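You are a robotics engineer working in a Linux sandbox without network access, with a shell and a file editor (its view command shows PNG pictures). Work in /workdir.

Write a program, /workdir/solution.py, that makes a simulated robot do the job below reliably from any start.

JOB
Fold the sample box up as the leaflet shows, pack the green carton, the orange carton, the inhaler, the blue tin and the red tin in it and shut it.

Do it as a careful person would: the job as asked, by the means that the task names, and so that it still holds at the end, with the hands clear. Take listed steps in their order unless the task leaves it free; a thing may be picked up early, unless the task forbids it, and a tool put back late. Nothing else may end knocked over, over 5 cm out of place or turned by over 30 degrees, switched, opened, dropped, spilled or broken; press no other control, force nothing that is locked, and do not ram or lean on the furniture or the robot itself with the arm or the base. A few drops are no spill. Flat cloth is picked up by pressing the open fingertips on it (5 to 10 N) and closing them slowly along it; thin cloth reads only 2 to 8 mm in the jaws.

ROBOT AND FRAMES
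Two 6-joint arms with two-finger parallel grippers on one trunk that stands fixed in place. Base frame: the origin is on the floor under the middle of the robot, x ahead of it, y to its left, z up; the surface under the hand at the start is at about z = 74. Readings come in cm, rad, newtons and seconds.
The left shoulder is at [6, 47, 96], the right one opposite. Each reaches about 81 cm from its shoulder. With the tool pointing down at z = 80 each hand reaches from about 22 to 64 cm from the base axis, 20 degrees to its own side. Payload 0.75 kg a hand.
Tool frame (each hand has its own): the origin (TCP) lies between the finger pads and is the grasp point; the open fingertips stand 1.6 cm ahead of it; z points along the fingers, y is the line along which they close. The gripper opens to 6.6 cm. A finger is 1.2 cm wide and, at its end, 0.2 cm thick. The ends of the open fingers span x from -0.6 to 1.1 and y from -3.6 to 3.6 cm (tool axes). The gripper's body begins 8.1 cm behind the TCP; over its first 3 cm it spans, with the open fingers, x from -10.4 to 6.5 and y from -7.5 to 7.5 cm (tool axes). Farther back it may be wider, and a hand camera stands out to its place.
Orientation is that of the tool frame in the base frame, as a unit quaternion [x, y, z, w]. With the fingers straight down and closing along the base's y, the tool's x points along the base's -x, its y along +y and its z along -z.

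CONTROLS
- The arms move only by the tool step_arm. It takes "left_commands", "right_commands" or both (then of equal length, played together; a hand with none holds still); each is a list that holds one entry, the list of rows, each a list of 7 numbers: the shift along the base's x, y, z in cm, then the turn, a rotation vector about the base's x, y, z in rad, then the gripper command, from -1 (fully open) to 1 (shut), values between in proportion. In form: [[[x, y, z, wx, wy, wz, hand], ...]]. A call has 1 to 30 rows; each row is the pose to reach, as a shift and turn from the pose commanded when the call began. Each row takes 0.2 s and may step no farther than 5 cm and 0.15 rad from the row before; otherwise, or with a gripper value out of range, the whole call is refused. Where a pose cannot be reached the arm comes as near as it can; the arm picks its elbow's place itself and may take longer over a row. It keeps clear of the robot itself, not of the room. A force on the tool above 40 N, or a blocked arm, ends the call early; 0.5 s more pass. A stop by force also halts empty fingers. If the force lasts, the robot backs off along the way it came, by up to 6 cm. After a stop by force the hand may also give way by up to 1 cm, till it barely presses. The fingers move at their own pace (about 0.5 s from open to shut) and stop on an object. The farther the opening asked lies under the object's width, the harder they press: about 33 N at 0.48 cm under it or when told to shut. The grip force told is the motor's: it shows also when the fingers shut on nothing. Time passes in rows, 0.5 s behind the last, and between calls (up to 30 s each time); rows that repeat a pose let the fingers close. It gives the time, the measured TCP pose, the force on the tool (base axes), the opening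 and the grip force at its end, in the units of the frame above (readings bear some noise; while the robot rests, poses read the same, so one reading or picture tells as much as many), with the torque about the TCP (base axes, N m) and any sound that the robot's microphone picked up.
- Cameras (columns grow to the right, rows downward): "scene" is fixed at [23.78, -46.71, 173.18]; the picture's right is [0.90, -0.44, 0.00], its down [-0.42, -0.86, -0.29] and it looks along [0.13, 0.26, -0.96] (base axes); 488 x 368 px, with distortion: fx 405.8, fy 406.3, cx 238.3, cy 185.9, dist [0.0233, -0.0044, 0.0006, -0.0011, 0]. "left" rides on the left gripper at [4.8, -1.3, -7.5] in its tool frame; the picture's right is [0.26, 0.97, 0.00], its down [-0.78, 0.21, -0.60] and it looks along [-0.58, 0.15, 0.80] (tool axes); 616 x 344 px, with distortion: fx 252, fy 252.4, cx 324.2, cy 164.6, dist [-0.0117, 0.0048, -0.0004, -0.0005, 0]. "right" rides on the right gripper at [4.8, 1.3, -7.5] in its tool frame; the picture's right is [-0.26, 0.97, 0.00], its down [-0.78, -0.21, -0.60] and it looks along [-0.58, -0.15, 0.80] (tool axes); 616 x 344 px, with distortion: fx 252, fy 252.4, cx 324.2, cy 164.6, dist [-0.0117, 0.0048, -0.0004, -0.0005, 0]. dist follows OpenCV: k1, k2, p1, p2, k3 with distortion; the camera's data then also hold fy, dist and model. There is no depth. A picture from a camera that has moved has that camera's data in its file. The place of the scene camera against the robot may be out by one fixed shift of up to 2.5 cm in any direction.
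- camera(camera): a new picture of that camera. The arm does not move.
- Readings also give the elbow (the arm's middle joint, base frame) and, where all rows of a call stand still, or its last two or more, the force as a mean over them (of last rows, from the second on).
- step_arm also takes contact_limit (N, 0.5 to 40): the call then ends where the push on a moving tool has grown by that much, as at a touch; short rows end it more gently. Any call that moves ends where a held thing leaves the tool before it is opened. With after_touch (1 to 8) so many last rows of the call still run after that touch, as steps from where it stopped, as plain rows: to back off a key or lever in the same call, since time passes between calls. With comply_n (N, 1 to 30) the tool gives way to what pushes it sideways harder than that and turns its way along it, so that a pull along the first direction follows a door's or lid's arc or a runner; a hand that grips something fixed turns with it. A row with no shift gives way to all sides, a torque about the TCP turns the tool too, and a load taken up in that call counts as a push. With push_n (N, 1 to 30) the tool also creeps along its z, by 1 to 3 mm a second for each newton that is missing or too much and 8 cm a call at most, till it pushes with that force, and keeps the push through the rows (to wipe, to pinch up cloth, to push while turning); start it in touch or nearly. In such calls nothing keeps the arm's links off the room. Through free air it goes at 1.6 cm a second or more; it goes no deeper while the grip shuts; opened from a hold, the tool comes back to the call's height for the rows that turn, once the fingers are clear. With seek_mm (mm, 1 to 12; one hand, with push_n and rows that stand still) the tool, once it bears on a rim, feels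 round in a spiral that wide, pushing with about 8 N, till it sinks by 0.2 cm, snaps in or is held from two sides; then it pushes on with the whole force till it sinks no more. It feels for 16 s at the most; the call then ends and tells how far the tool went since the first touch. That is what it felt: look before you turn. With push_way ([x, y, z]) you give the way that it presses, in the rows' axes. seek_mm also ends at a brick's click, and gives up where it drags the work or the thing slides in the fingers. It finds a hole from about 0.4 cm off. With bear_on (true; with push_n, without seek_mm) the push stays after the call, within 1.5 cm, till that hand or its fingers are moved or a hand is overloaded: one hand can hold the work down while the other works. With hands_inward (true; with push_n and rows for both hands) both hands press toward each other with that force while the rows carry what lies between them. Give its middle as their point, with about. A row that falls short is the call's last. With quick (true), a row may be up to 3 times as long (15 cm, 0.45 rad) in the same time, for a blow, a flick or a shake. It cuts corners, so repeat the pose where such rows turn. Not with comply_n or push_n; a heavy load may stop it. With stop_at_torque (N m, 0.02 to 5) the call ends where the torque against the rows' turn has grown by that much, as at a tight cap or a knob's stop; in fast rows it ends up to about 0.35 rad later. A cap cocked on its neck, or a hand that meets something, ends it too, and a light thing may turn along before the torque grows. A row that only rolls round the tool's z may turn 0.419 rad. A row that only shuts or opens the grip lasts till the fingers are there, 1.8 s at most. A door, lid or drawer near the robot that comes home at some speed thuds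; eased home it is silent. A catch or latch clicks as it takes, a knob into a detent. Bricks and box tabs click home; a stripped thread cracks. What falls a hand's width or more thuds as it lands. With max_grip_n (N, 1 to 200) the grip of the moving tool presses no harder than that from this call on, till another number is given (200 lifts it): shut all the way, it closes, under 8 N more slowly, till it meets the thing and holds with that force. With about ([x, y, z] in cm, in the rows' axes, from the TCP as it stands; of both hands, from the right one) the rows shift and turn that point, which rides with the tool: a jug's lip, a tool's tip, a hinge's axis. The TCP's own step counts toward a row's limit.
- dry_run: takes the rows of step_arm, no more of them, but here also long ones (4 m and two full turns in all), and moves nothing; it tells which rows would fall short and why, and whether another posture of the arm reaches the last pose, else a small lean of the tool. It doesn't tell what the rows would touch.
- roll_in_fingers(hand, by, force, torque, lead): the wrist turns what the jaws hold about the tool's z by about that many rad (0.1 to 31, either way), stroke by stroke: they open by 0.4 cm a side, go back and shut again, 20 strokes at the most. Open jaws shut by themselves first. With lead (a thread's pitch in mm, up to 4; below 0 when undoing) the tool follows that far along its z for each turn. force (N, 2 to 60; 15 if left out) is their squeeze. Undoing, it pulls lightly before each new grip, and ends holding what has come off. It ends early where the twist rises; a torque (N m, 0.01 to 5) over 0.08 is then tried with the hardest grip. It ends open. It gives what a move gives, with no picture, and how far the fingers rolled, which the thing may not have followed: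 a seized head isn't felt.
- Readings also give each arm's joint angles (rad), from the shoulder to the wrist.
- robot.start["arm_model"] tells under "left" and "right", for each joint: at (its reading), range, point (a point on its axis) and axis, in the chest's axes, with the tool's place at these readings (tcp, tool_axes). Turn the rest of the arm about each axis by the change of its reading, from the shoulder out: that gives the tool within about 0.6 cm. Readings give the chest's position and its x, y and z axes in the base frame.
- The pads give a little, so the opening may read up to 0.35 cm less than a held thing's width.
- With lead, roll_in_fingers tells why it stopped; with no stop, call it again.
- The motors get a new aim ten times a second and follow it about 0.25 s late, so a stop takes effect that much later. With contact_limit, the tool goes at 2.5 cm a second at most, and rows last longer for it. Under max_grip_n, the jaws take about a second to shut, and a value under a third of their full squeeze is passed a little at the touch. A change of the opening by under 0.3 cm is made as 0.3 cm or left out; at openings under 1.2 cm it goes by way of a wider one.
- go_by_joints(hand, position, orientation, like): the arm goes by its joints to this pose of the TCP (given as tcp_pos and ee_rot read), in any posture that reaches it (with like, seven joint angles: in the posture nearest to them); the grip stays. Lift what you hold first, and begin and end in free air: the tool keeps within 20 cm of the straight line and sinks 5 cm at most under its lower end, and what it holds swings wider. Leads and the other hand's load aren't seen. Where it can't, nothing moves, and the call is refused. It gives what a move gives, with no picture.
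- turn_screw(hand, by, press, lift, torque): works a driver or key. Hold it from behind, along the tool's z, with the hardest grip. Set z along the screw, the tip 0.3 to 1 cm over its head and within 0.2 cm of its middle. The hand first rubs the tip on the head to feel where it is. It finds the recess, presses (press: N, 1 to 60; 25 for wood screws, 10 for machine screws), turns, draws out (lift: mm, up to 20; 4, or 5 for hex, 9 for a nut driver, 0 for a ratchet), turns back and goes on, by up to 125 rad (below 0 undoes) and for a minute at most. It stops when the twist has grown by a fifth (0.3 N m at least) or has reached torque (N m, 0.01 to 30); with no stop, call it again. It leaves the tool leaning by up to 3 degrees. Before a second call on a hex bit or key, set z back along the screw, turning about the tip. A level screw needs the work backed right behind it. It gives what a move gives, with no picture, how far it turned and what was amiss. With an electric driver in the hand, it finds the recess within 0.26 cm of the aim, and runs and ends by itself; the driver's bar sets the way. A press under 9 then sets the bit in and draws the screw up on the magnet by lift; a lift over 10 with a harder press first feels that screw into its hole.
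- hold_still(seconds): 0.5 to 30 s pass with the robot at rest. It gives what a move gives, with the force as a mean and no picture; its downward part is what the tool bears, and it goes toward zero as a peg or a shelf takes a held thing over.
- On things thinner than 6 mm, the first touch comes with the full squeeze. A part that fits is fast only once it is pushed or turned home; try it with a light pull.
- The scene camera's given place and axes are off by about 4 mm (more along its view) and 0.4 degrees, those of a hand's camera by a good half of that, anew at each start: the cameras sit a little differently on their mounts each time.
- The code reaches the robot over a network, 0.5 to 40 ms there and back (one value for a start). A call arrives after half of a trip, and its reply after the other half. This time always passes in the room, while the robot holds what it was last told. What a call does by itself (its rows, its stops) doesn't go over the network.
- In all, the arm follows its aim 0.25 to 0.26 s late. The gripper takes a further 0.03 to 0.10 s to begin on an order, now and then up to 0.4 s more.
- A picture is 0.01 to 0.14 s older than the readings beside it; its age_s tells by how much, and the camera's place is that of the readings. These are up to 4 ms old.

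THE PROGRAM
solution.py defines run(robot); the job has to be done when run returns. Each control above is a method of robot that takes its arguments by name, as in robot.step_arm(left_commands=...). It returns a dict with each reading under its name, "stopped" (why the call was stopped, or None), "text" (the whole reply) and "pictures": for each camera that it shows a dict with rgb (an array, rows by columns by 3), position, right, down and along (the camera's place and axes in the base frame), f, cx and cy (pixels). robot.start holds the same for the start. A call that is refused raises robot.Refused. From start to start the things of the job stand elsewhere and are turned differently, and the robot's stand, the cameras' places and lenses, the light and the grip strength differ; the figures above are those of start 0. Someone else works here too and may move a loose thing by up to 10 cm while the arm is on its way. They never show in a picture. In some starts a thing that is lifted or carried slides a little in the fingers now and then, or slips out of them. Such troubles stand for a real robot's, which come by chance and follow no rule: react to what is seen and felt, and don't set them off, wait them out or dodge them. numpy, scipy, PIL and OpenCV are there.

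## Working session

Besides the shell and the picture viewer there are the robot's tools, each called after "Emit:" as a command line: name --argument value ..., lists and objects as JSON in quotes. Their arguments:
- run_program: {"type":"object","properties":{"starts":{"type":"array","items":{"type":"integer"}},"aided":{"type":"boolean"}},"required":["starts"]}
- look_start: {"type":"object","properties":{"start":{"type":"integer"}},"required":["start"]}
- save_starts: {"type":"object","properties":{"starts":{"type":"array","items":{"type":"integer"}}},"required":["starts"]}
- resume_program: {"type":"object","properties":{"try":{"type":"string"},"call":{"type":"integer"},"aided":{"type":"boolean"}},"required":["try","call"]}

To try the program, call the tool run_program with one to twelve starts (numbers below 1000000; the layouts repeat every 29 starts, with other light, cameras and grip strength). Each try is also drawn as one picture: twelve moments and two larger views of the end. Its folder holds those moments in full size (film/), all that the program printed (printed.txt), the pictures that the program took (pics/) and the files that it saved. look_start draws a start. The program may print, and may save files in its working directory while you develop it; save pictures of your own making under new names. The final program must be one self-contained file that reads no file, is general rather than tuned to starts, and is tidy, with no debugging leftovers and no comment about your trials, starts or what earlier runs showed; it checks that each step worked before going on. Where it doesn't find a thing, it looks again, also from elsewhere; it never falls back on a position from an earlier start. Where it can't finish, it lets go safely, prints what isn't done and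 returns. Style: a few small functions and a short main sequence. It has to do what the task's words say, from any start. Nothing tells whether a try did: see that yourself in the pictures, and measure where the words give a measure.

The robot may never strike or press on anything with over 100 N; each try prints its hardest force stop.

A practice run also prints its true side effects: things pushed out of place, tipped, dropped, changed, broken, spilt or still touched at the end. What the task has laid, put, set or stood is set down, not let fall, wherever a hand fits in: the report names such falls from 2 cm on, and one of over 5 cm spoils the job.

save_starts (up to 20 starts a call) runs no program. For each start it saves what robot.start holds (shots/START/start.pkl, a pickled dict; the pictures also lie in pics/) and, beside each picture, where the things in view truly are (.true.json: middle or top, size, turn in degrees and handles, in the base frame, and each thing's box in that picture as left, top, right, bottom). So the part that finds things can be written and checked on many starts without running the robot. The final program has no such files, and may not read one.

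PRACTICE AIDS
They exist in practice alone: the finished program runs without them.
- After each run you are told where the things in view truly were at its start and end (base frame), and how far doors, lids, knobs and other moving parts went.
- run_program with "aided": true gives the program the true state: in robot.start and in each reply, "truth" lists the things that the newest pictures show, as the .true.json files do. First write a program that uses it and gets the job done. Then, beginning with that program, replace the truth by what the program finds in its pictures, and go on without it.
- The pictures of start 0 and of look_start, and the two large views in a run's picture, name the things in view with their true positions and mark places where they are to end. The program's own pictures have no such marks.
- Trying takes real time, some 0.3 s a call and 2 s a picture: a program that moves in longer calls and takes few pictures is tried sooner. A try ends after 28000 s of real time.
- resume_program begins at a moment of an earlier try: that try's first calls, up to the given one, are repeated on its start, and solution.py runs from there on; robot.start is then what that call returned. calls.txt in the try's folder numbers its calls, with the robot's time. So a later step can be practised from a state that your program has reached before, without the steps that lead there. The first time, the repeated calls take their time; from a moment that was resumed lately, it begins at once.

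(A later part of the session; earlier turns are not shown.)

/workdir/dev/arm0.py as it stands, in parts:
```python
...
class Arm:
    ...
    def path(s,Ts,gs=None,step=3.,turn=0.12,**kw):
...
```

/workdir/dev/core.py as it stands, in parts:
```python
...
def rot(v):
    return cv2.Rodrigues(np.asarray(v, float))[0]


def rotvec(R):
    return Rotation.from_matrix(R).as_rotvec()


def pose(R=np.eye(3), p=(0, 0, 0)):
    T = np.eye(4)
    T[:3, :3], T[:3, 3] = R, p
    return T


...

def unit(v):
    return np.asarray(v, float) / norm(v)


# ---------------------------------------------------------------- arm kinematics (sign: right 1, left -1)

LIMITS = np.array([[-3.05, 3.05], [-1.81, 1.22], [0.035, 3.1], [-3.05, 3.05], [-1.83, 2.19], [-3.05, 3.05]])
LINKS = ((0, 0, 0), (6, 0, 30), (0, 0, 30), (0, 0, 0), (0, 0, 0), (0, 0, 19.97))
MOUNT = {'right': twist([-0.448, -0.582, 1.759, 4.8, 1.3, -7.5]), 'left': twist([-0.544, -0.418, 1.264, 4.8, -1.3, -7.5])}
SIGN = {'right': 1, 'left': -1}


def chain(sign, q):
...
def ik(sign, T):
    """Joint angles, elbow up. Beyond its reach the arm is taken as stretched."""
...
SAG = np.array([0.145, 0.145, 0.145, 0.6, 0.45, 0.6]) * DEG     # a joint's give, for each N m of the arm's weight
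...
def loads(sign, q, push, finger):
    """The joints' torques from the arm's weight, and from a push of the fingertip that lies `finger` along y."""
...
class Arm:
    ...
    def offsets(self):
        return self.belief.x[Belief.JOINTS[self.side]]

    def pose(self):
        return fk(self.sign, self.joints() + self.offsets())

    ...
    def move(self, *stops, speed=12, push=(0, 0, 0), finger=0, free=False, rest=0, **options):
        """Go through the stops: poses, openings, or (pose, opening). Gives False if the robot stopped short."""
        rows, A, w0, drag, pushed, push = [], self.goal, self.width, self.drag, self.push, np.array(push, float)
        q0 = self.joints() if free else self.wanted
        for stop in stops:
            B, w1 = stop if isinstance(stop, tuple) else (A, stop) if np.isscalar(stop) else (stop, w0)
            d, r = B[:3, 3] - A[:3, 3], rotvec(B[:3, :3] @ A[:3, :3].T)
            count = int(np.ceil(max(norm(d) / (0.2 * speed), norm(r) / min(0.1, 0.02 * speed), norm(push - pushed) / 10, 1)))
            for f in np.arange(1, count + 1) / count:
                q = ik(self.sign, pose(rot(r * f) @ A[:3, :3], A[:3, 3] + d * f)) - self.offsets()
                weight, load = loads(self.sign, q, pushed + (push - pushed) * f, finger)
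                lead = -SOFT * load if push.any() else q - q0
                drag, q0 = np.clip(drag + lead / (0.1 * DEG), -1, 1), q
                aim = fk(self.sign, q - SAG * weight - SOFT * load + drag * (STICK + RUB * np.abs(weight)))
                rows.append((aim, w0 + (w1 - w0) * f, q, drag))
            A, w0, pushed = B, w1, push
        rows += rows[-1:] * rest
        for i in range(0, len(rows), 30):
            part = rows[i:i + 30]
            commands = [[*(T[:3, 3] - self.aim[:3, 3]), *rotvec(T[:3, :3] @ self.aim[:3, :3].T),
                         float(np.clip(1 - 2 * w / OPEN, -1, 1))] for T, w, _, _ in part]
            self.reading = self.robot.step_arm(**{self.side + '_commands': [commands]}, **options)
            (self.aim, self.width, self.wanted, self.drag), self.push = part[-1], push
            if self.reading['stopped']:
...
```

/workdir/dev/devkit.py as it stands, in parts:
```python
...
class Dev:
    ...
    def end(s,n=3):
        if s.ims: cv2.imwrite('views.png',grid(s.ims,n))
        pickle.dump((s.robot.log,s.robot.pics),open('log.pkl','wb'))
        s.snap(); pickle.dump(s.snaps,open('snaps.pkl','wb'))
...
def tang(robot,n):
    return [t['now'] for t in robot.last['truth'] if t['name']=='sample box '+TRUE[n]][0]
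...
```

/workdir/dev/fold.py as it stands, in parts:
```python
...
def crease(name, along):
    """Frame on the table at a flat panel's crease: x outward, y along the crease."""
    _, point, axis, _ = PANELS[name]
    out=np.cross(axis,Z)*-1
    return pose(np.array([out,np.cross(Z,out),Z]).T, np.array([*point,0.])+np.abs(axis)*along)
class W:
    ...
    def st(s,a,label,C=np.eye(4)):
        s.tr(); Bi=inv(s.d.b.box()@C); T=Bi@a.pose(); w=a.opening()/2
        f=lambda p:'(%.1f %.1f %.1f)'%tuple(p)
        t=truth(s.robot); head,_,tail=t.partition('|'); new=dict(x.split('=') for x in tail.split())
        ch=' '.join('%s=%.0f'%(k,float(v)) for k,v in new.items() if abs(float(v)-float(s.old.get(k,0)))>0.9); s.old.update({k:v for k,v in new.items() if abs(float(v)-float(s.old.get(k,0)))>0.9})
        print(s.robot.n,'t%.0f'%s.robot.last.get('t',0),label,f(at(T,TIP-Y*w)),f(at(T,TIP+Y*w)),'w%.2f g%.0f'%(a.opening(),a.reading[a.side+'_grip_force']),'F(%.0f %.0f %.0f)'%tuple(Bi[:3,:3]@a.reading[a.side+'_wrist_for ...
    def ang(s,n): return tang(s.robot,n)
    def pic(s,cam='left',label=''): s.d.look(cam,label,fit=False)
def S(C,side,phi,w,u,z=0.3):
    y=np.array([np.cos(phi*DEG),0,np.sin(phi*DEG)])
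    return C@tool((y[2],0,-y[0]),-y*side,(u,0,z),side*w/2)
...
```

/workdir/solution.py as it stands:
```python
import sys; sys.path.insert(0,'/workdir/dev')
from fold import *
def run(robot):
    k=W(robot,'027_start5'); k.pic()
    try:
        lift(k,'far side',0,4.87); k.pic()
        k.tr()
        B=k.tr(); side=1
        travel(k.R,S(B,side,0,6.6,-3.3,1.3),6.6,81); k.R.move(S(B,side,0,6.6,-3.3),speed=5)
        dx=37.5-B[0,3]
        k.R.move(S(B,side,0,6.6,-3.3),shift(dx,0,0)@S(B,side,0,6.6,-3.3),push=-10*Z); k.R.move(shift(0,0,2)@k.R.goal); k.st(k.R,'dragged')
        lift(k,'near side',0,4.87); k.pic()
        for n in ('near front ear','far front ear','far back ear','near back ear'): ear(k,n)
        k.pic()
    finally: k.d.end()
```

Emit:
resume_program --try "026_start5" --call 35 --aided true

```text
start 5: the program crashed; ended at 56 s after 2 calls; force stops 0; side effects: none; picture: runs/038_start5/film.png
truly, at the start (base frame, cm): sample box middle [37.1, -15.0, 74.1], turned -174.0 degrees; green carton middle [53.1, 24.6, 75.8], turned -61.0 degrees; sample box inside top [37.1, -15.2, 74.3], turned -174.0 degrees; orange carton middle [47.3, 21.4, 75.8], turned -61.0 degrees; inhaler middle [41.5, 17.7, 75.8], turned -61.0 degrees; blue tin middle [33.6, 18.1, 75.8], turned -61.0 degrees; red tin middle [37.1, 11.6, 75.8], turned -61.0 degrees; sample box front wall middle [36.0, -5.5, 74.1], turned to -0.0 degrees (shut 90.0, open 0.0); sample box wall top middle [35.7, -2.7, 74.1], turned to -0.0 degrees (shut 90.0, open 0.0); sample box inner wall middle [35.4, 0.0, 74.1], turned to 0.0 degrees (shut 90.0, open 0.0); sample box right front ear middle [24.5, -6.6, 74.1], turned to -0.0 degrees (shut 90.0, open 0.0);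 sample box right side middle [25.5, -16.3, 74.1], turned to 0.0 degrees (shut 90.0, open 0.0); sample box left front ear middle [47.5, -4.1, 74.1], turned to -0.0 degrees (shut 90.0, open 0.0); sample box left side middle [48.6, -13.8, 74.1], turned to 0.0 degrees (shut 90.0, open 0.0); sample box back wall middle [38.2, -24.6, 74.1], turned to -0.0 degrees (shut 90.0, open 0.0); sample box right back ear middle [26.6, -25.8, 74.1], turned to 0.0 degrees (shut 90.0, open 0.0)
truly, at the end (base frame, cm): sample box middle [37.1, -15.0, 74.1], turned -174.0 degrees; green carton middle [53.1, 24.6, 75.8], turned -61.0 degrees; sample box inside top [37.1, -15.2, 74.3], turned -174.0 degrees; orange carton middle [47.3, 21.4, 75.8], turned -61.0 degrees; inhaler middle [41.5, 17.7, 75.8], turned -61.0 degrees; blue tin middle [33.6, 18.1, 75.8], turned -61.0 degrees; red tin middle [37.1, 11.6, 75.8], turned -61.0 degrees; sample box left side middle [48.6, -13.8, 74.1], turned to 0.0 degrees (shut 90.0, open 0.0); sample box left front ear middle [47.5, -4.1, 74.1], turned to -0.0 degrees (shut 90.0, open 0.0); sample box left back ear middle [49.7, -23.3, 74.1], turned to 0.0 degrees (shut 90.0, open 0.0); sample board middle [43.6, 19.4, 74.4], turned -61.0 degrees; sample box inner wall middle [35.4, 0.0, 74.1], turned to 0.0 degrees (shut 90.0, open 0.0); sample box front wall middle [36.0, -5.5, 74.1], turned to -0.0 degrees (shut 90.0, open 0.0); sample box wall top middle [35.7, -2.7, 74.1], turned to -0.0 degrees (shut 90.0, open 0.0); sample box back wall middle [38.2, -24.6, 74.1], turned to -0.0 degrees (shut 90.0, open 0.0); sample box left lid wing middle [49.7, -32.8, 74.1], turned to 0.0 degrees (shut 90.0, open 0.0)
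truly, parts that move: sample box front wall turns from 90 (shut) to 0 (open) degrees: -0 at the start, -0 to -0 on the way, -0 at the end; sample box wall top turns from 90 (shut) to 0 (open) degrees: -0 at the start, -0 to -0 on the way, -0 at the end; sample box inner wall turns from 90 (shut) to 0 (open) degrees: 0 at the start, 0 to 0 on the way, 0 at the end; sample box right front ear turns from 90 (shut) to 0 (open) degrees: -0 at the start, -0 to -0 on the way, -0 at the end; sample box right side turns from 90 (shut) to 0 (open) degrees: 0 at the start, 0 to 0 on the way, 0 at the end; sample box left front ear turns from 90 (shut) to 0 (open) degrees: -0 at the start, -0 to -0 on the way, -0 at the end; sample box left side turns from 90 (shut) to 0 (open) degrees: 0 at the start, 0 to 0 on the way, 0 at the end; sample box back wall turns from 90 (shut) to 0 (open) degrees: -0 at the start, -0 to -0 on the way, -0 at the end
Traceback (most recent call last):
  File "solution.py", line 6, in run
    lift(k,'far side',0,4.87); k.pic()
    ~~~~^^^^^^^^^^^^^^^^^^^^^
  File "/workdir/dev/fold.py", line 41, in lift
    if n==0: travel(R,S(C,side,-2,6.6,-a,2.5),6.6,zt)
             ~~~~~~^^^^^^^^^^^^^^^^^^^^^^^^^^^^^^^^^^
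  File "/workdir/dev/fold.py", line 32, in travel
    R.move(up(A),*[(fk(R.sign,qa+(qb-qa)*f),w) for f in (1/3,2/3,1)],(T,w),free=True,speed=20)
    ~~~~~~^^^^^^^^^^^^^^^^^^^^^^^^^^^^^^^^^^^^^^^^^^^^^^^^^^^^^^^^^^^^^^^^^^^^^^^^^^^^^^^^^^^^
  File "/workdir/dev/core.py", line 406, in move
    self.reading = self.robot.step_arm(**{self.side + '_commands': [commands]}, **options)
                   ~~~~~~~~~~~~~~~~~~~^^^^^^^^^^^^^^^^^^^^^^^^^^^^^^^^^^^^^^^^^^^^^^^^^^^^
  File "/workdir/dev/devkit.py", line 13, in call
    s.before(); r=f(**kw); s.n+=1; s.last=r
                  ~^^^^^^
Refused: row 1 steps farther than a row can; nothing moved
```

```bash
cd /workdir; r=$(ls -d runs/* | tail -1); echo $r; cut -c1-170 $r/log.txt
```

```text
runs/038_start5
resumed at 35
```

```bash
cd /workdir; python - <<'EOF'
s=open('dev/core.py').read()
old="""                rows.append((aim, w0 + (w1 - w0) * f, q, drag))
"""
new="""                last = rows[-1][0] if rows else self.aim
                far = max(norm(aim[:3, 3] - last[:3, 3]) / 4.8, norm(rotvec(aim[:3, :3] @ last[:3, :3].T)) / 0.14)
                rows += [(between(last, aim, g), w0 + (w1 - w0) * f, q, drag) for g in fractions(far)]
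"""
assert old in s
s=s.replace(old,new)
s=s.replace("""            count = int(np.ceil(max(norm(d) / (0.2 * speed), norm(r) / min(0.1, 0.02 * speed), norm(push - pushed) / 10, 1)))
            for f in np.arange(1, count + 1) / count:
                q = ik(self.sign, pose(rot(r * f) @ A[:3, :3], A[:3, 3] + d * f)) - self.offsets()
""","""            for f in fractions(max(norm(d) / (0.2 * speed), norm(r) / min(0.13, 0.02 * speed), norm(push - pushed) / 10)):
                q = ik(self.sign, between(A, B, f)) - self.offsets()
""")
s=s.replace("""def unit(v):
    return np.asarray(v, float) / norm(v)
""","""def unit(v):
    return np.asarray(v, float) / norm(v)


def between(A, B, f):
    return pose(rot(rotvec(B[:3, :3] @ A[:3, :3].T) * f) @ A[:3, :3], A[:3, 3] + (B[:3, 3] - A[:3, 3]) * f)


def fractions(count):
    count = max(1, int(np.ceil(count)))
    return np.arange(1, count + 1) / count
""")
open('dev/core.py','w').write(s)
EOF
cat > dev/mock.py <<'EOF'
"""python dev/mock.py RUN CALL: run solution.py against a kinematic stand-in, to catch errors and unreachable poses."""
import sys,os,pickle,runpy,copy; sys.path.insert(0,'/workdir/dev')
from core import *
out=sys.stdout
class Mock:
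    class Refused(Exception): pass
    def __init__(s,run,call):
        log,pics=pickle.load(open(f'/workdir/runs/{run}/log.pkl','rb')); s.pics=pics
        r=min(log,key=lambda e:abs(e[0]-call))[3]; s.r=copy.deepcopy(r); s.start=copy.deepcopy(r); s.aim={}; s.n=call
        sn=pickle.load(open(f'/workdir/runs/{run}/snaps.pkl','rb')); d=min(sn.values(),key=lambda v:abs(v['t']-r['t']))
        s.aim={'right':d['R']['aim'],'left':d['L']['aim']}
    def step_arm(s,**kw):
        s.n+=1
        for side in SIGN:
            rows=kw.get(side+'_commands')
            if not rows: continue
            rows=np.array(rows[0]); assert len(rows)<=30; A=s.aim[side]; prev=np.zeros(7); bad=None
            for w in rows:
                if norm(w[:3]-prev[:3])>5 or norm(rotvec(rot(w[3:6])@rot(prev[3:6]).T))>0.15: raise s.Refused('far')
                prev=w; T=pose(rot(w[3:6])@A[:3,:3],A[:3,3]+w[:3]); q=ik(SIGN[side],T)
                if q[2]<0.3 or (q<LIMITS[:,0]).any() or (q>LIMITS[:,1]).any() or q[4]<0.15: bad=q
            if bad is not None: print('call',s.n,side,'LIMIT',bad.round(2),file=out)
            s.aim[side]=T; q=q+SAG*loads(SIGN[side],q,np.zeros(3),0)[0]
            s.r[side+'_joint angles']=list(np.insert(q,2,0)); s.r[side+'_gripper_width']=round(max(0.2,(1-w[6])*3.3),2)
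        s.r['t']+=0.5+0.2*len(rows); s.r['stopped']=None; s.r['text']=''
        return copy.deepcopy(s.r)
    def hold_still(s,seconds): s.n+=1; s.r['t']+=seconds; return copy.deepcopy(s.r)
    def camera(s,camera):
        s.n+=1; return dict(pictures={camera:s.pics[-1][2]},truth=s.r.get('truth'),text='')
os.makedirs('/tmp/mock',exist_ok=True); m=Mock(sys.argv[1],int(sys.argv[2])); os.chdir('/tmp/mock')
runpy.run_path('/workdir/solution.py')['run'](m); print('mock ok; calls',m.n,'t',round(m.r['t']),file=out)
EOF
python - <<'EOF'
import pickle
for r in ('026_start5','027_start5'):
    try:
        log,pics=pickle.load(open(f'/workdir/runs/{r}/log.pkl','rb')); print(r,[e[0] for e in log][:40])
    except Exception as e: print(r,e)
EOF
python dev/mock.py 037_start5 39
```

```text
026_start5 [33, 34, 35, 37, 38, 39, 40, 41, 42, 43, 44, 45, 46, 47, 48, 49, 50, 51, 52, 53, 54, 55, 56, 57, 58, 59, 60, 61, 62, 63, 64, 65, 66, 67, 68, 69, 70, 71, 72, 73]
027_start5 [37, 38, 39, 40, 41, 42, 43, 44, 45, 46, 47, 48, 49, 50, 51, 52]Traceback (most recent call last):
  File "/workdir/dev/mock.py", line 31, in <module>
    runpy.run_path('/workdir/solution.py')['run'](m); print('mock ok; calls',m.n,'t',round(m.r['t']),file=out)
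    ~~~~~~~~~~~~~~~~~~~~~~~~~~~~~~~~~~~~~~~~~~~~~^^^
  File "/workdir/solution.py", line 6, in run
    lift(k,'far side',0,4.87); k.pic()
    ~~~~^^^^^^^^^^^^^^^^^^^^^
  File "/workdir/dev/fold.py", line 38, in lift
    th=angle()
  File "/workdir/dev/fold.py", line 35, in <lambda>
    angle=angle or (lambda:k.ang(name))
                           ~~~~~^^^^^^
  File "/workdir/dev/fold.py", line 18, in ang
    def ang(s,n): return tang(s.robot,n)
                         ~~~~^^^^^^^^^^^
  File "/workdir/dev/devkit.py", line 129, in tang
    return [t['now'] for t in robot.last['truth'] if t['name']=='sample box '+TRUE[n]][0]
           ~~~~~~~~~~~~~~~~~~~~~~~~~~~~~~~~~~~~~~~~~~~~~~~~~~~~~~~~~~~~~~~~~~~~~~~~~~~^^^
IndexError: list index out of range
```

```bash
cd /workdir; python - <<'EOF'
s=open('dev/fold.py').read()
s=s.replace("""    def ang(s,n): return tang(s.robot,n)
""","""    def ang(s,n):
        if os.getcwd()=='/tmp/mock': s.old[n]=s.old.get(n,-35)+35; return s.old[n]
        for cam in ('right','scene','left',None):
            try: return tang(s.robot,n)
            except IndexError: s.pic(cam)
""")
open('dev/fold.py','w').write(s)
EOF
python dev/mock.py 026_start5 35
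```

```text
Traceback (most recent call last):
  File "/workdir/dev/mock.py", line 31, in <module>
    runpy.run_path('/workdir/solution.py')['run'](m); print('mock ok; calls',m.n,'t',round(m.r['t']),file=out)
    ~~~~~~~~~~~~~~~~~~~~~~~~~~~~~~~~~~~~~~~~~~~~~^^^
  File "/workdir/solution.py", line 6, in run
    lift(k,'far side',0,4.87); k.pic()
    ~~~~^^^^^^^^^^^^^^^^^^^^^
  File "/workdir/dev/fold.py", line 45, in lift
    if n==0: travel(R,S(C,side,-2,6.6,-a,2.5),6.6,zt)
             ~~~~~~^^^^^^^^^^^^^^^^^^^^^^^^^^^^^^^^^^
  File "/workdir/dev/fold.py", line 36, in travel
    R.move(up(A),*[(fk(R.sign,qa+(qb-qa)*f),w) for f in (1/3,2/3,1)],(T,w),free=True,speed=20)
    ~~~~~~^^^^^^^^^^^^^^^^^^^^^^^^^^^^^^^^^^^^^^^^^^^^^^^^^^^^^^^^^^^^^^^^^^^^^^^^^^^^^^^^^^^^
  File "/workdir/dev/core.py", line 416, in move
    self.reading = self.robot.step_arm(**{self.side + '_commands': [commands]}, **options)
                   ~~~~~~~~~~~~~~~~~~~^^^^^^^^^^^^^^^^^^^^^^^^^^^^^^^^^^^^^^^^^^^^^^^^^^^^
  File "/workdir/dev/devkit.py", line 13, in call
    s.before(); r=f(**kw); s.n+=1; s.last=r
                  ~^^^^^^
  File "/workdir/dev/mock.py", line 25, in step_arm
    s.r['t']+=0.5+0.2*len(rows); s.r['stopped']=None; s.r['text']=''
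                      ~~~^^^^^^
TypeError: object of type 'NoneType' has no len()
```

```bash
cd /workdir; sed -i "s/            rows=kw.get(side+'_commands')/            if not kw.get(side+'_commands'): continue\n            rows=kw.get(side+'_commands')/" dev/mock.py; python dev/mock.py 026_start5 35
```

```text
mock ok; calls 97 t 168
```

Emit:
resume_program --try "026_start5" --call 35 --aided true

```text
start 5: the program ran to its end; ended at 165 s after 62 calls; force stops 3, the hardest at 49 N; side effects: none; picture: runs/039_start5/film.png
truly, at the start (base frame, cm): sample box middle [37.1, -15.0, 74.1], turned -174.0 degrees; green carton middle [53.1, 24.6, 75.8], turned -61.0 degrees; sample box inside top [37.1, -15.2, 74.3], turned -174.0 degrees; orange carton middle [47.3, 21.4, 75.8], turned -61.0 degrees; inhaler middle [41.5, 17.7, 75.8], turned -61.0 degrees; blue tin middle [33.6, 18.1, 75.8], turned -61.0 degrees; red tin middle [37.1, 11.6, 75.8], turned -61.0 degrees; sample box front wall middle [36.0, -5.5, 74.1], turned to -0.0 degrees (shut 90.0, open 0.0); sample box wall top middle [35.7, -2.7, 74.1], turned to -0.0 degrees (shut 90.0, open 0.0); sample box inner wall middle [35.4, 0.0, 74.1], turned to 0.0 degrees (shut 90.0, open 0.0); sample box right front ear middle [24.5, -6.6, 74.1], turned to -0.0 degrees (shut 90.0, open 0.0); sample box right side middle [25.5, -16.3, 74.1], turned to 0.0 degrees (shut 90.0, open 0.0); sample box left front ear middle [47.5, -4.1, 74.1], turned to -0.0 degrees (shut 90.0, open 0.0); sample box left side middle [48.6, -13.8, 74.1], turned to 0.0 degrees (shut 90.0, open 0.0); sample box back wall middle [38.2, -24.6, 74.1], turned to -0.0 degrees (shut 90.0, open 0.0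); sample box right back ear middle [26.6, -25.8, 74.1], turned to 0.0 degrees (shut 90.0, open 0.0)
truly, at the end (base frame, cm): sample box middle [36.9, -15.5, 74.2], turned -178.0 degrees; green carton middle [53.1, 24.6, 75.8], turned -61.0 degrees; sample box inside top [36.9, -15.7, 74.3], turned -178.0 degrees; orange carton middle [47.3, 21.4, 75.8], turned -61.0 degrees; inhaler middle [41.5, 17.7, 75.8], turned -61.0 degrees; blue tin middle [33.6, 18.1, 75.8], turned -61.0 degrees; red tin middle [37.1, 11.6, 75.8], turned -61.0 degrees; sample box right back ear middle [26.0, -25.4, 75.5], turned to -1.4 degrees (shut 90.0, open 0.0); sample box back wall middle [37.2, -25.1, 74.1], turned to 0.0 degrees (shut 90.0, open 0.0); sample box lid middle [37.5, -34.2, 74.2], turned to 0.0 degrees (shut 90.0, open 0.0); sample box inner wall middle [36.5, -0.4, 74.2], turned to 0.7 degrees (shut 90.0, open 0.0); sample box right lid wing middle [26.9, -34.8, 74.2], turned to 0.7 degrees (shut 90.0, open 0.0); sample board middle [43.6, 19.4, 74.4], turned -61.0 degrees; sample box wall top middle [36.6, -3.1, 74.2], turned to -0.5 degrees (shut 90.0, open 0.0); sample box left front ear middle [47.3, -5.5, 76.1], turned to -0.5 degrees (shut 90.0, open 0.0); sample box right side middle [25.8, -15.8, 75.6], turned to 35.3 degrees (shut 90.0, open 0.0)
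truly, parts that move: sample box front wall turns from 90 (shut) to 0 (open) degrees: -0 at the start, -0.5 to 0.8 on the way, -0.1 at the end; sample box wall top turns from 90 (shut) to 0 (open) degrees: -0 at the start, -1 to -0 on the way, -0.5 at the end; sample box inner wall turns from 90 (shut) to 0 (open) degrees: 0 at the start, 0 to 1.6 on the way, 0.7 at the end; sample box right front ear turns from 90 (shut) to 0 (open) degrees: -0 at the start, -2.4 to 0.7 on the way, -1.2 at the end; sample box right side turns from 90 (shut) to 0 (open) degrees: 0 at the start, 0 to 126.9 on the way, 35.3 at the end; sample box left front ear turns from 90 (shut) to 0 (open) degrees: -0 at the start, -6.4 to -0 on the way, -0.5 at the end; sample box left side turns from 90 (shut) to 0 (open) degrees: 0 at the start, 0 to 136.3 on the way, 53.2 at the end; sample box back wall turns from 90 (shut) to 0 (open) degrees: -0 at the start, -0.1 to 0.3 on the way, 0 at the end
```

```bash
cd /workdir; r=$(ls -d runs/* | tail -1); echo $r; cut -c1-170 $r/log.txt
```

```text
runs/039_start5
resumed at 35
39 t59 touch (5.7 0.1 0.3) (-0.9 0.1 0.5) w6.60 g0 F(-2 -1 3) [37.1, -15.0, 74.1] 6  
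40 t64 stroke (-0.1 0.1 0.3) (-0.1 0.1 0.3) w0.00 g21 F(3 3 11) [37.0, -15.3, 74.1] 6  FS=19
42 t67 open (6.8 0.5 1.6) (0.2 0.4 1.6) w6.58 g0 F(-11 -8 2) [36.7, -15.4, 74.1] 6  
44 t68 touch (5.1 -0.1 0.1) (-1.5 -0.1 0.3) w6.58 g0 F(0 -1 4) [36.7, -15.4, 74.1] 6  
45 t72 stroke (3.4 -0.2 3.1) (0.3 -0.1 0.5) w4.10 g12 F(7 2 20) [35.7, -15.7, 74.1] 6  FS=64
  ! 46 stopped in row 7 (right hand): the force on the tool passed its limit at 40 N (the readings are from after the stop); the commanded pose is now the measured one []
46 t74 fork (-2.0 -0.1 3.2) (-2.1 -0.1 3.1) w0.23 g27 F(-2 -1 3) [40.5, -13.9, 74.6] 6 tilt 3  FS=136 FBE=-1 NS=2
47 t77 free (2.3 -0.1 7.7) (-1.7 -0.1 7.7) w4.00 g0 F(14 9 -3) [38.5, -14.8, 74.2] 4  FS=69 FFE=-1
52 t82 dragged (2.8 0.2 2.7) (-3.8 0.3 2.6) w6.60 g0 F(1 2 -4) [37.7, -15.1, 74.1] 5  
55 t85 touch (-1.1 -0.1 0.5) (5.5 -0.1 0.3) w6.60 g0 F(-1 -2 3) [37.7, -15.1, 74.1] 5  
56 t89 stroke (-0.1 0.2 0.4) (3.3 0.2 3.4) w4.55 g13 F(12 9 29) [37.7, -15.1, 74.1] 5  NS=43
58 t92 open (-0.3 -0.3 1.8) (6.3 -0.3 1.8) w6.59 g0 F(-6 -6 -4) [37.8, -15.2, 74.1] 5  NS=18
60 t94 touch (-1.5 -0.1 0.6) (5.1 -0.1 0.3) w6.59 g0 F(1 3 3) [37.8, -15.2, 74.1] 5  
  ! 61 stopped in row 14 (right hand): the force on the tool passed its limit at 40 N (the readings are from after the stop); the commanded pose is now the measured one [
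61 t97 stroke (-0.2 0.1 0.5) (3.0 0.1 3.2) w4.22 g12 F(-1 0 8) [38.2, -15.2, 74.1] 5  NS=61
  ! 62 stopped in row 3 (right hand): the force on the tool passed its limit at 49 N (the readings are from after the stop); the commanded pose is now the measured one []
62 t98 fork (-2.4 0.1 3.3) (-2.3 0.1 3.4) w0.22 g27 F(-3 -1 2) [35.5, -15.4, 74.4] 5 tilt 2  NS=127
63 t101 free (-1.6 0.2 7.4) (2.4 0.2 7.4) w3.95 g0 F(0 -0 -6) [36.1, -14.7, 74.2] 5  NS=64
67 t105 touch (-5.7 13.0 0.7) (-11.7 10.5 1.2) w6.58 g0 F(-1 -0 4) [36.5, -15.2, 74.6] 2 tilt 2  FS=68 NS=17
68 t107 half (-5.7 13.0 0.4) (-8.0 10.5 0.7) w3.35 g0 F(-6 -9 27) [36.2, -15.5, 74.2] 3  NS=35 NFE=-2
69 t112 swept (-5.7 12.8 0.4) (-6.1 6.3 0.9) w6.55 g0 F(3 6 24) [36.8, -14.6, 74.2] 4  top=-1 inner=2
71 t114 back (-5.6 13.0 0.4) (-7.2 10.2 0.7) w3.24 g0 F(-7 -9 18) [36.8, -15.3, 74.2] 5  
72 t115 up (-5.3 13.2 7.0) (-7.0 10.3 7.2) w3.35 g0 F(0 1 -6) [36.8, -15.3, 74.2] 5  
75 t120 touch (9.8 10.6 1.0) (3.6 12.8 0.4) w6.55 g0 F(-10 -11 8) [37.3, -15.5, 74.2] 2  inner=1 FS=57 FFE=-6
76 t124 half (5.9 10.5 0.7) (3.6 12.7 0.4) w3.26 g0 F(-3 -4 24) [37.7, -15.4, 74.2] 2  FFE=-0
77 t128 swept (4.4 6.2 0.9) (3.6 12.7 0.3) w6.58 g0 F(6 8 23) [37.3, -14.9, 74.2] 0  
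79 t130 back (5.5 9.7 0.7) (3.7 12.6 0.4) w3.51 g0 F(1 0 18) [37.3, -15.5, 74.2] 0  
80 t132 up (5.3 10.0 7.4) (3.6 12.8 7.1) w3.28 g0 F(2 3 -5) [37.2, -15.6, 74.2] 0  
83 t138 touch (4.1 -12.7 0.6) (10.4 -10.8 1.1) w6.59 g0 F(0 -0 7) [37.6, -15.6, 74.2] 2  FS=42 FBE=-4
84 t141 half (3.9 -12.5 0.3) (6.3 -10.2 0.6) w3.31 g0 F(5 3 16) [37.9, -15.6, 74.2] 2  FS=53 FBE=-1
85 t146 swept (4.0 -12.3 0.3) (4.9 -5.8 0.8) w6.59 g0 F(-6 -4 25) [37.3, -16.3, 74.2] 2  
87 t148 back (4.0 -12.5 0.2) (5.8 -9.6 0.5) w3.41 g0 F(6 2 13) [37.5, -15.8, 74.2] 3  
88 t149 up (4.1 -12.6 7.0) (6.0 -9.7 7.3) w3.45 g0 F(0 -0 -7) [37.5, -15.8, 74.2] 2  
91 t154 touch (-4.7 -12.5 0.3) (-10.9 -10.3 0.9) w6.60 g0 F(1 1 6) [37.5, -15.9, 74.3] 2 tilt 1  NS=19 NBE=-1
92 t157 half (-4.5 -12.6 0.2) (-6.9 -10.3 0.5) w3.33 g0 F(-6 -3 26) [36.9, -15.8, 74.2] 2  NS=35
93 t162 swept (-4.3 -12.9 0.3) (-4.9 -6.4 0.8) w6.60 g0 F(-5 -5 23) [37.0, -16.0, 74.2] 2  
95 t164 back (-4.3 -12.6 0.3) (-6.0 -9.7 0.6) w3.34 g0 F(-3 1 13) [37.0, -15.4, 74.2] 2  
96 t165 up (-3.9 -12.9 6.9) (-5.7 -10.0 7.2) w3.42 g0 F(0 0 -6) [36.9, -15.5, 74.2] 2  
```

```bash
cd /workdir; cat > solution.py <<'EOF'
import sys; sys.path.insert(0,'/workdir/dev')
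from fold import *
def run(robot):
    k=W(robot,'037_start5'); R=k.R; C0=crease('near side',0); side=-1
    def go(phi,rest):
        C=k.tr()@C0; R.move((S(C,side,phi,0,0,0.6),0),push=-6*Z,rest=rest); k.st(R,'at %d'%phi,C0)
    def measure(phi):
        C=k.tr()@C0; R.move(S(C,side,phi,0,0,0.8),(S(C,side,phi,3,-1.5,2.5),3),rest=2); k.st(R,'   rest',C0)
        R.move((S(C,side,phi,0,0,0.8),0))
    try:
        go(12,20); measure(-30)
        go(-45,15); measure(-40)
        go(12,20); measure(-20)
        go(-35,15); measure(-25)
        go(12,20); measure(-15)
    finally: k.d.end()
EOF
python dev/mock.py 037_start5 56
```

```text
mock ok; calls 72 t 140
```

Emit:
resume_program --try "037_start5" --call 56 --aided true

```text
start 5: the program ran to its end; ended at 137 s after 16 calls; force stops 0; side effects: ws box right side is still touched; picture: runs/040_start5/film.png
truly, at the start (base frame, cm): sample box middle [37.1, -15.0, 74.1], turned -174.0 degrees; green carton middle [53.1, 24.6, 75.8], turned -61.0 degrees; sample box inside top [37.1, -15.2, 74.3], turned -174.0 degrees; orange carton middle [47.3, 21.4, 75.8], turned -61.0 degrees; inhaler middle [41.5, 17.7, 75.8], turned -61.0 degrees; blue tin middle [33.6, 18.1, 75.8], turned -61.0 degrees; red tin middle [37.1, 11.6, 75.8], turned -61.0 degrees; sample box front wall middle [36.0, -5.5, 74.1], turned to -0.0 degrees (shut 90.0, open 0.0); sample box wall top middle [35.7, -2.7, 74.1], turned to -0.0 degrees (shut 90.0, open 0.0); sample box inner wall middle [35.4, 0.0, 74.1], turned to 0.0 degrees (shut 90.0, open 0.0); sample box right front ear middle [24.5, -6.6, 74.1], turned to -0.0 degrees (shut 90.0, open 0.0); sample box right side middle [25.5, -16.3, 74.1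], turned to 0.0 degrees (shut 90.0, open 0.0); sample box left front ear middle [47.5, -4.1, 74.1], turned to -0.0 degrees (shut 90.0, open 0.0); sample box left side middle [48.6, -13.8, 74.1], turned to 0.0 degrees (shut 90.0, open 0.0); sample box back wall middle [38.2, -24.6, 74.1], turned to -0.0 degrees (shut 90.0, open 0.0); sample box right back ear middle [26.6, -25.8, 74.1], turned to 0.0 degrees (shut 90.0, open 0.0)
truly, at the end (base frame, cm): sample box middle [38.4, -12.1, 74.1], turned -177.0 degrees; green carton middle [53.1, 24.6, 75.8], turned -61.0 degrees; sample box inside top [38.4, -12.3, 74.3], turned -177.0 degrees; orange carton middle [47.3, 21.4, 75.8], turned -61.0 degrees; inhaler middle [41.5, 17.7, 75.8], turned -61.0 degrees; blue tin middle [33.6, 18.1, 75.8], turned -61.0 degrees; red tin middle [37.1, 11.6, 75.8], turned -61.0 degrees; sample box right side middle [29.6, -12.5, 76.6], turned to 97.7 degrees (shut 90.0, open 0.0); sample box right front ear middle [29.2, -2.8, 76.6], turned to -0.0 degrees (shut 90.0, open 0.0); sample box inner wall middle [37.7, 3.1, 74.2], turned to -0.0 degrees (shut 90.0, open 0.0); sample box wall top middle [37.8, 0.3, 74.2], turned to -0.0 degrees (shut 90.0, open 0.0); sample board middle [43.6, 19.4, 74.4], turned -61.0 degrees; sample box left front ear middle [49.6, -1.8, 74.2], turned to 0.3 degrees (shut 90.0, open 0.0); sample box front wall middle [38.0, -2.5, 74.2], turned to 0.1 degrees (shut 90.0, open 0.0); sample box back wall middle [38.9, -21.7, 74.2], turned to 0.1 degrees (shut 90.0, open 0.0); sample box left side middle [50.0, -11.5, 74.2], turned to 0.5 degrees (shut 90.0, open 0.0)
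truly, parts that move: sample box front wall turns from 90 (shut) to 0 (open) degrees: -0 at the start, -0 to 0.5 on the way, 0.1 at the end; sample box wall top turns from 90 (shut) to 0 (open) degrees: -0 at the start, -0 to -0 on the way, -0 at the end; sample box inner wall turns from 90 (shut) to 0 (open) degrees: 0 at the start, 0 to 0 on the way, -0 at the end; sample box right front ear turns from 90 (shut) to 0 (open) degrees: -0 at the start, -0 to -0 on the way, -0 at the end; sample box right side turns from 90 (shut) to 0 (open) degrees: 0 at the start, 0 to 123.3 on the way, 97.7 at the end; sample box left front ear turns from 90 (shut) to 0 (open) degrees: -0 at the start, -0 to 0.3 on the way, 0.3 at the end; sample box left side turns from 90 (shut) to 0 (open) degrees: 0 at the start, 0 to 0.5 on the way, 0.5 at the end; sample box back wall turns from 90 (shut) to 0 (open) degrees: -0 at the start, -0.1 to 0.8 on the way, 0.1 at the end
```

```bash
cd /workdir; r=$(ls -d runs/* | tail -1); echo $r; cut -c1-170 $r/log.txt
```

```text
runs/040_start5
resumed at 56
57 t105 at 12 (-0.2 -0.1 0.4) (-0.0 -0.1 0.4) w0.20 g27 F(-3 -2 6) [37.3, -14.9, 74.1] 2  NS=99
58 t107    rest (-0.3 -0.2 1.2) (-0.1 -0.2 1.1) w0.20 g27 F(-6 -8 -4) [38.1, -15.2, 74.6] 1 tilt 2  NS=64
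60 t109 at -45 (-0.2 -0.2 1.1) (-0.0 -0.2 1.0) w0.20 g27 F(-7 -7 -4) [38.1, -15.2, 74.6] 1 tilt 2  
61 t110    rest (-1.1 -0.7 3.5) (1.7 -0.7 2.5) w2.99 g0 F(0 0 -7) [38.6, -14.4, 74.2] 2  NS=57
64 t118 at 12 (-2.0 -0.5 2.8) (-1.8 -0.5 2.9) w0.20 g27 F(-2 2 21) [38.2, -14.2, 74.1] 1  NS=123
65 t120    rest (-1.5 -0.4 3.1) (1.5 -0.3 3.1) w3.00 g0 F(-4 -5 -5) [38.4, -14.0, 74.1] 1  NS=70
67 t126 at -35 (0.4 -0.6 2.6) (0.6 -0.6 2.5) w0.20 g27 F(4 3 24) [39.2, -13.4, 74.2] 2  NS=74
68 t127    rest (-1.4 -0.3 3.5) (1.6 -0.4 3.2) w3.00 g0 F(1 2 -4) [39.6, -12.8, 74.2] 3  NS=70
70 t134 at 12 (-2.1 -0.4 3.0) (-1.9 -0.4 3.1) w0.20 g27 F(-1 4 22) [38.9, -12.6, 74.1] 2  NS=123
71 t137    rest (-1.3 -0.5 3.2) (1.7 -0.5 3.4) w3.00 g0 F(-4 -7 -5) [38.9, -12.2, 74.1] 2  NS=72
```

```bash
cd /workdir; python - <<'EOF'
import pickle
log,pics=pickle.load(open('runs/040_start5/log.pkl','rb'))
for e in log:
    if e[0] in (60,): print(e[3]['stopped'],len(e[2]['right_commands'][0])); print(e[3]['text']); print([k for k in e[3]])
EOF
sed -i "s/'037_start5'); R=k.R; C0=crease('near side',0); side=-1/'033_start5'); R=k.R; C0=crease('far side',0); side=1/; s/go(12,20); measure(-30)/go(37,20); measure(-15)/; s/go(-45,15); measure(-40)/go(-38,15); measure(-28)/; s/go(12,20); measure(-20)/go(20,20); measure(-15)/; s/go(-35,15); measure(-25)/go(-30,15); measure(-25)/; s/go(12,20); measure(-15)/go(20,20); measure(-15)/; s/R.move((S(C,side,phi,0,0,0.8),0))/R.move((S(C,side,phi,3,-1.5,1.0),3),(S(C,side,phi,0,0,0.8),0))/" solution.py; python dev/mock.py 033_start5 64
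```

```text
None 18
t: 108.6
left_tcp_pos: [43.58, 7.85, 80.99]
left_ee_rot: [0.708, 0.61, -0.208, 0.288]
left_wrist_force: [-0.5, -0.2, 0.7]
left_moment: [0.02, 0.0, 0.01]
left_gripper_width: 6.6
left_grip_force: 0.1
left_joint angles: [0.618, 0.646, 0.0, 1.677, 1.107, 0.6, -1.983]
left_elbow: [24.6, 33.81, 116.39]
right_tcp_pos: [29.31, -15.93, 76.63]
right_ee_rot: [-0.69, 0.691, -0.158, 0.144]
right_wrist_force: [7.1, 7.6, -4.2]
right_moment: [-0.45, 0.07, -0.49]
right_gripper_width: 0.2
right_grip_force: 27.2
right_joint angles: [1.127, 0.466, 0.0, 2.112, -0.836, 0.548, 0.279]
right_elbow: [14.1, -30.02, 120.1]
right hand out of reach, approached as far as the arm can: row 1 (row 1: the arm would meet the robot's body; short by 0.2 cm and 0.087 rad)
right joints allow a turn about the tool's z of: [0.0, 0.0]
chest position: [-0.01, 0.01, 96.0]
chest axes: [[1.0, 0.0, 0.0], [0.0, 1.0, 0.0], [0.0, 0.0, 1.0]]
['stopped', 'text', 't', 'left_tcp_pos', 'left_ee_rot', 'left_wrist_force', 'left_moment', 'left_gripper_width', 'left_grip_force', 'left_joint angles', 'left_elbow', 'right_tcp_pos', 'right_ee_rot', 'right_wrist_force', 'right_moment', 'right_gripper_width', 'right_grip_force', 'right_joint angles', 'right_elbow', 'right hand out of reach, approached as far as the arm can', "right joints allow a turn about the tool's z of", 'chest position', 'chest axes', 'truth']
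call 68 right LIMIT [ 0.57  1.45  0.2   0.35  2.11 -1.03]
mock ok; calls 79 t 141
```

Emit:
resume_program --try "033_start5" --call 64 --aided true

```text
start 5: the program ran to its end; ended at 141 s after 15 calls; force stops 1, the hardest at 40 N; side effects: ws box left side is still touched; picture: runs/041_start5/film.png
truly, at the start (base frame, cm): sample box middle [37.1, -15.0, 74.1], turned -174.0 degrees; green carton middle [53.1, 24.6, 75.8], turned -61.0 degrees; sample box inside top [37.1, -15.2, 74.3], turned -174.0 degrees; orange carton middle [47.3, 21.4, 75.8], turned -61.0 degrees; inhaler middle [41.5, 17.7, 75.8], turned -61.0 degrees; blue tin middle [33.6, 18.1, 75.8], turned -61.0 degrees; red tin middle [37.1, 11.6, 75.8], turned -61.0 degrees; sample box front wall middle [36.0, -5.5, 74.1], turned to -0.0 degrees (shut 90.0, open 0.0); sample box wall top middle [35.7, -2.7, 74.1], turned to -0.0 degrees (shut 90.0, open 0.0); sample box inner wall middle [35.4, 0.0, 74.1], turned to 0.0 degrees (shut 90.0, open 0.0); sample box right front ear middle [24.5, -6.6, 74.1], turned to -0.0 degrees (shut 90.0, open 0.0); sample box right side middle [25.5, -16.3, 74.1], turned to 0.0 degrees (shut 90.0, open 0.0); sample box left front ear middle [47.5, -4.1, 74.1], turned to -0.0 degrees (shut 90.0, open 0.0); sample box left side middle [48.6, -13.8, 74.1], turned to 0.0 degrees (shut 90.0, open 0.0); sample box back wall middle [38.2, -24.6, 74.1], turned to -0.0 degrees (shut 90.0, open 0.0); sample box right back ear middle [26.6, -25.8, 74.1], turned to 0.0 degrees (shut 90.0, open 0.0)
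truly, at the end (base frame, cm): sample box middle [31.5, -16.9, 74.2], turned -174.0 degrees; green carton middle [53.1, 24.6, 75.8], turned -61.0 degrees; sample box inside top [31.5, -17.1, 74.3], turned -174.0 degrees; orange carton middle [47.3, 21.4, 75.8], turned -61.0 degrees; inhaler middle [41.5, 17.7, 75.8], turned -61.0 degrees; blue tin middle [33.6, 18.1, 75.8], turned -61.0 degrees; red tin middle [37.1, 11.6, 75.8], turned -61.0 degrees; sample box left side middle [41.3, -15.9, 76.5], turned to 73.6 degrees (shut 90.0, open 0.0); sample box left front ear middle [40.3, -6.2, 76.5], turned to 0.0 degrees (shut 90.0, open 0.0); sample board middle [43.6, 19.4, 74.4], turned -61.0 degrees; sample box front wall middle [30.5, -7.3, 74.2], turned to 0.1 degrees (shut 90.0, open 0.0); sample box back wall middle [32.4, -26.5, 74.2], turned to 0.0 degrees (shut 90.0, open 0.0); sample box wall top middle [30.3, -4.5, 74.2], turned to -0.1 degrees (shut 90.0, open 0.0); sample box inner wall middle [30.0, -1.8, 74.2], turned to -0.0 degrees (shut 90.0, open 0.0); sample box left lid wing middle [43.8, -34.8, 74.2], turned to 0.1 degrees (shut 90.0, open 0.0); sample box right side middle [19.9, -18.0, 74.2], turned to 0.3 degrees (shut 90.0, open 0.0)
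truly, parts that move: sample box front wall turns from 90 (shut) to 0 (open) degrees: -0 at the start, -0 to 0.3 on the way, 0.1 at the end; sample box wall top turns from 90 (shut) to 0 (open) degrees: -0 at the start, -0.1 to -0 on the way, -0.1 at the end; sample box inner wall turns from 90 (shut) to 0 (open) degrees: 0 at the start, 0 to 0 on the way, -0 at the end; sample box right front ear turns from 90 (shut) to 0 (open) degrees: -0 at the start, -0 to -0 on the way, -0 at the end; sample box right side turns from 90 (shut) to 0 (open) degrees: 0 at the start, 0 to 0.3 on the way, 0.3 at the end; sample box left front ear turns from 90 (shut) to 0 (open) degrees: -0 at the start, -0 to -0 on the way, 0 at the end; sample box left side turns from 90 (shut) to 0 (open) degrees: 0 at the start, 0 to 126.9 on the way, 73.6 at the end; sample box back wall turns from 90 (shut) to 0 (open) degrees: -0 at the start, -0.1 to 0.2 on the way, 0 at the end
```

```bash
cd /workdir; r=$(ls -d runs/* | tail -1); echo $r; cut -c1-170 $r/log.txt
```

```text
runs/041_start5
resumed at 64
65 t107 at 37 (0.1 0.1 0.6) (-0.1 0.1 0.5) w0.22 g15 F(1 3 8) [33.9, -16.2, 74.1] 5  FS=126
66 t110    rest (1.5 -0.2 1.7) (-1.4 -0.2 2.5) w3.02 g0 F(3 2 -5) [33.8, -16.3, 74.1] 6  FS=73
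68 t113 at -38 (1.1 0.2 1.3) (0.9 0.2 1.4) w0.22 g16 F(-6 -4 15) [33.2, -16.3, 74.2] 6  FS=58
69 t114    rest (1.4 0.2 1.7) (-1.4 0.2 2.8) w3.02 g0 F(14 8 -5) [33.1, -16.3, 74.1] 5  FS=63
71 t121 at 20 (0.1 0.4 0.8) (-0.1 0.4 0.7) w0.22 g15 F(7 6 7) [32.7, -16.3, 74.1] 5  FS=114
72 t123    rest (1.8 0.4 2.2) (-1.2 0.4 2.7) w3.02 g0 F(4 3 -5) [32.6, -16.7, 74.2] 5  FS=73
74 t129 at -30 (0.9 0.5 1.6) (0.7 0.5 1.7) w0.22 g17 F(-0 -0 18) [32.3, -16.6, 74.1] 5  FS=66
75 t130    rest (1.3 0.3 1.8) (-1.5 0.3 2.9) w3.02 g0 F(12 7 -5) [32.3, -16.7, 74.1] 5  
77 t138 at 20 (-0.2 0.5 1.2) (-0.4 0.5 1.1) w0.22 g15 F(3 4 13) [32.0, -16.6, 74.1] 5  FS=115
78 t140    rest (1.3 0.0 2.2) (-1.7 0.0 2.8) w3.02 g0 F(1 0 -6) [32.0, -16.8, 74.2] 5  FS=73
```

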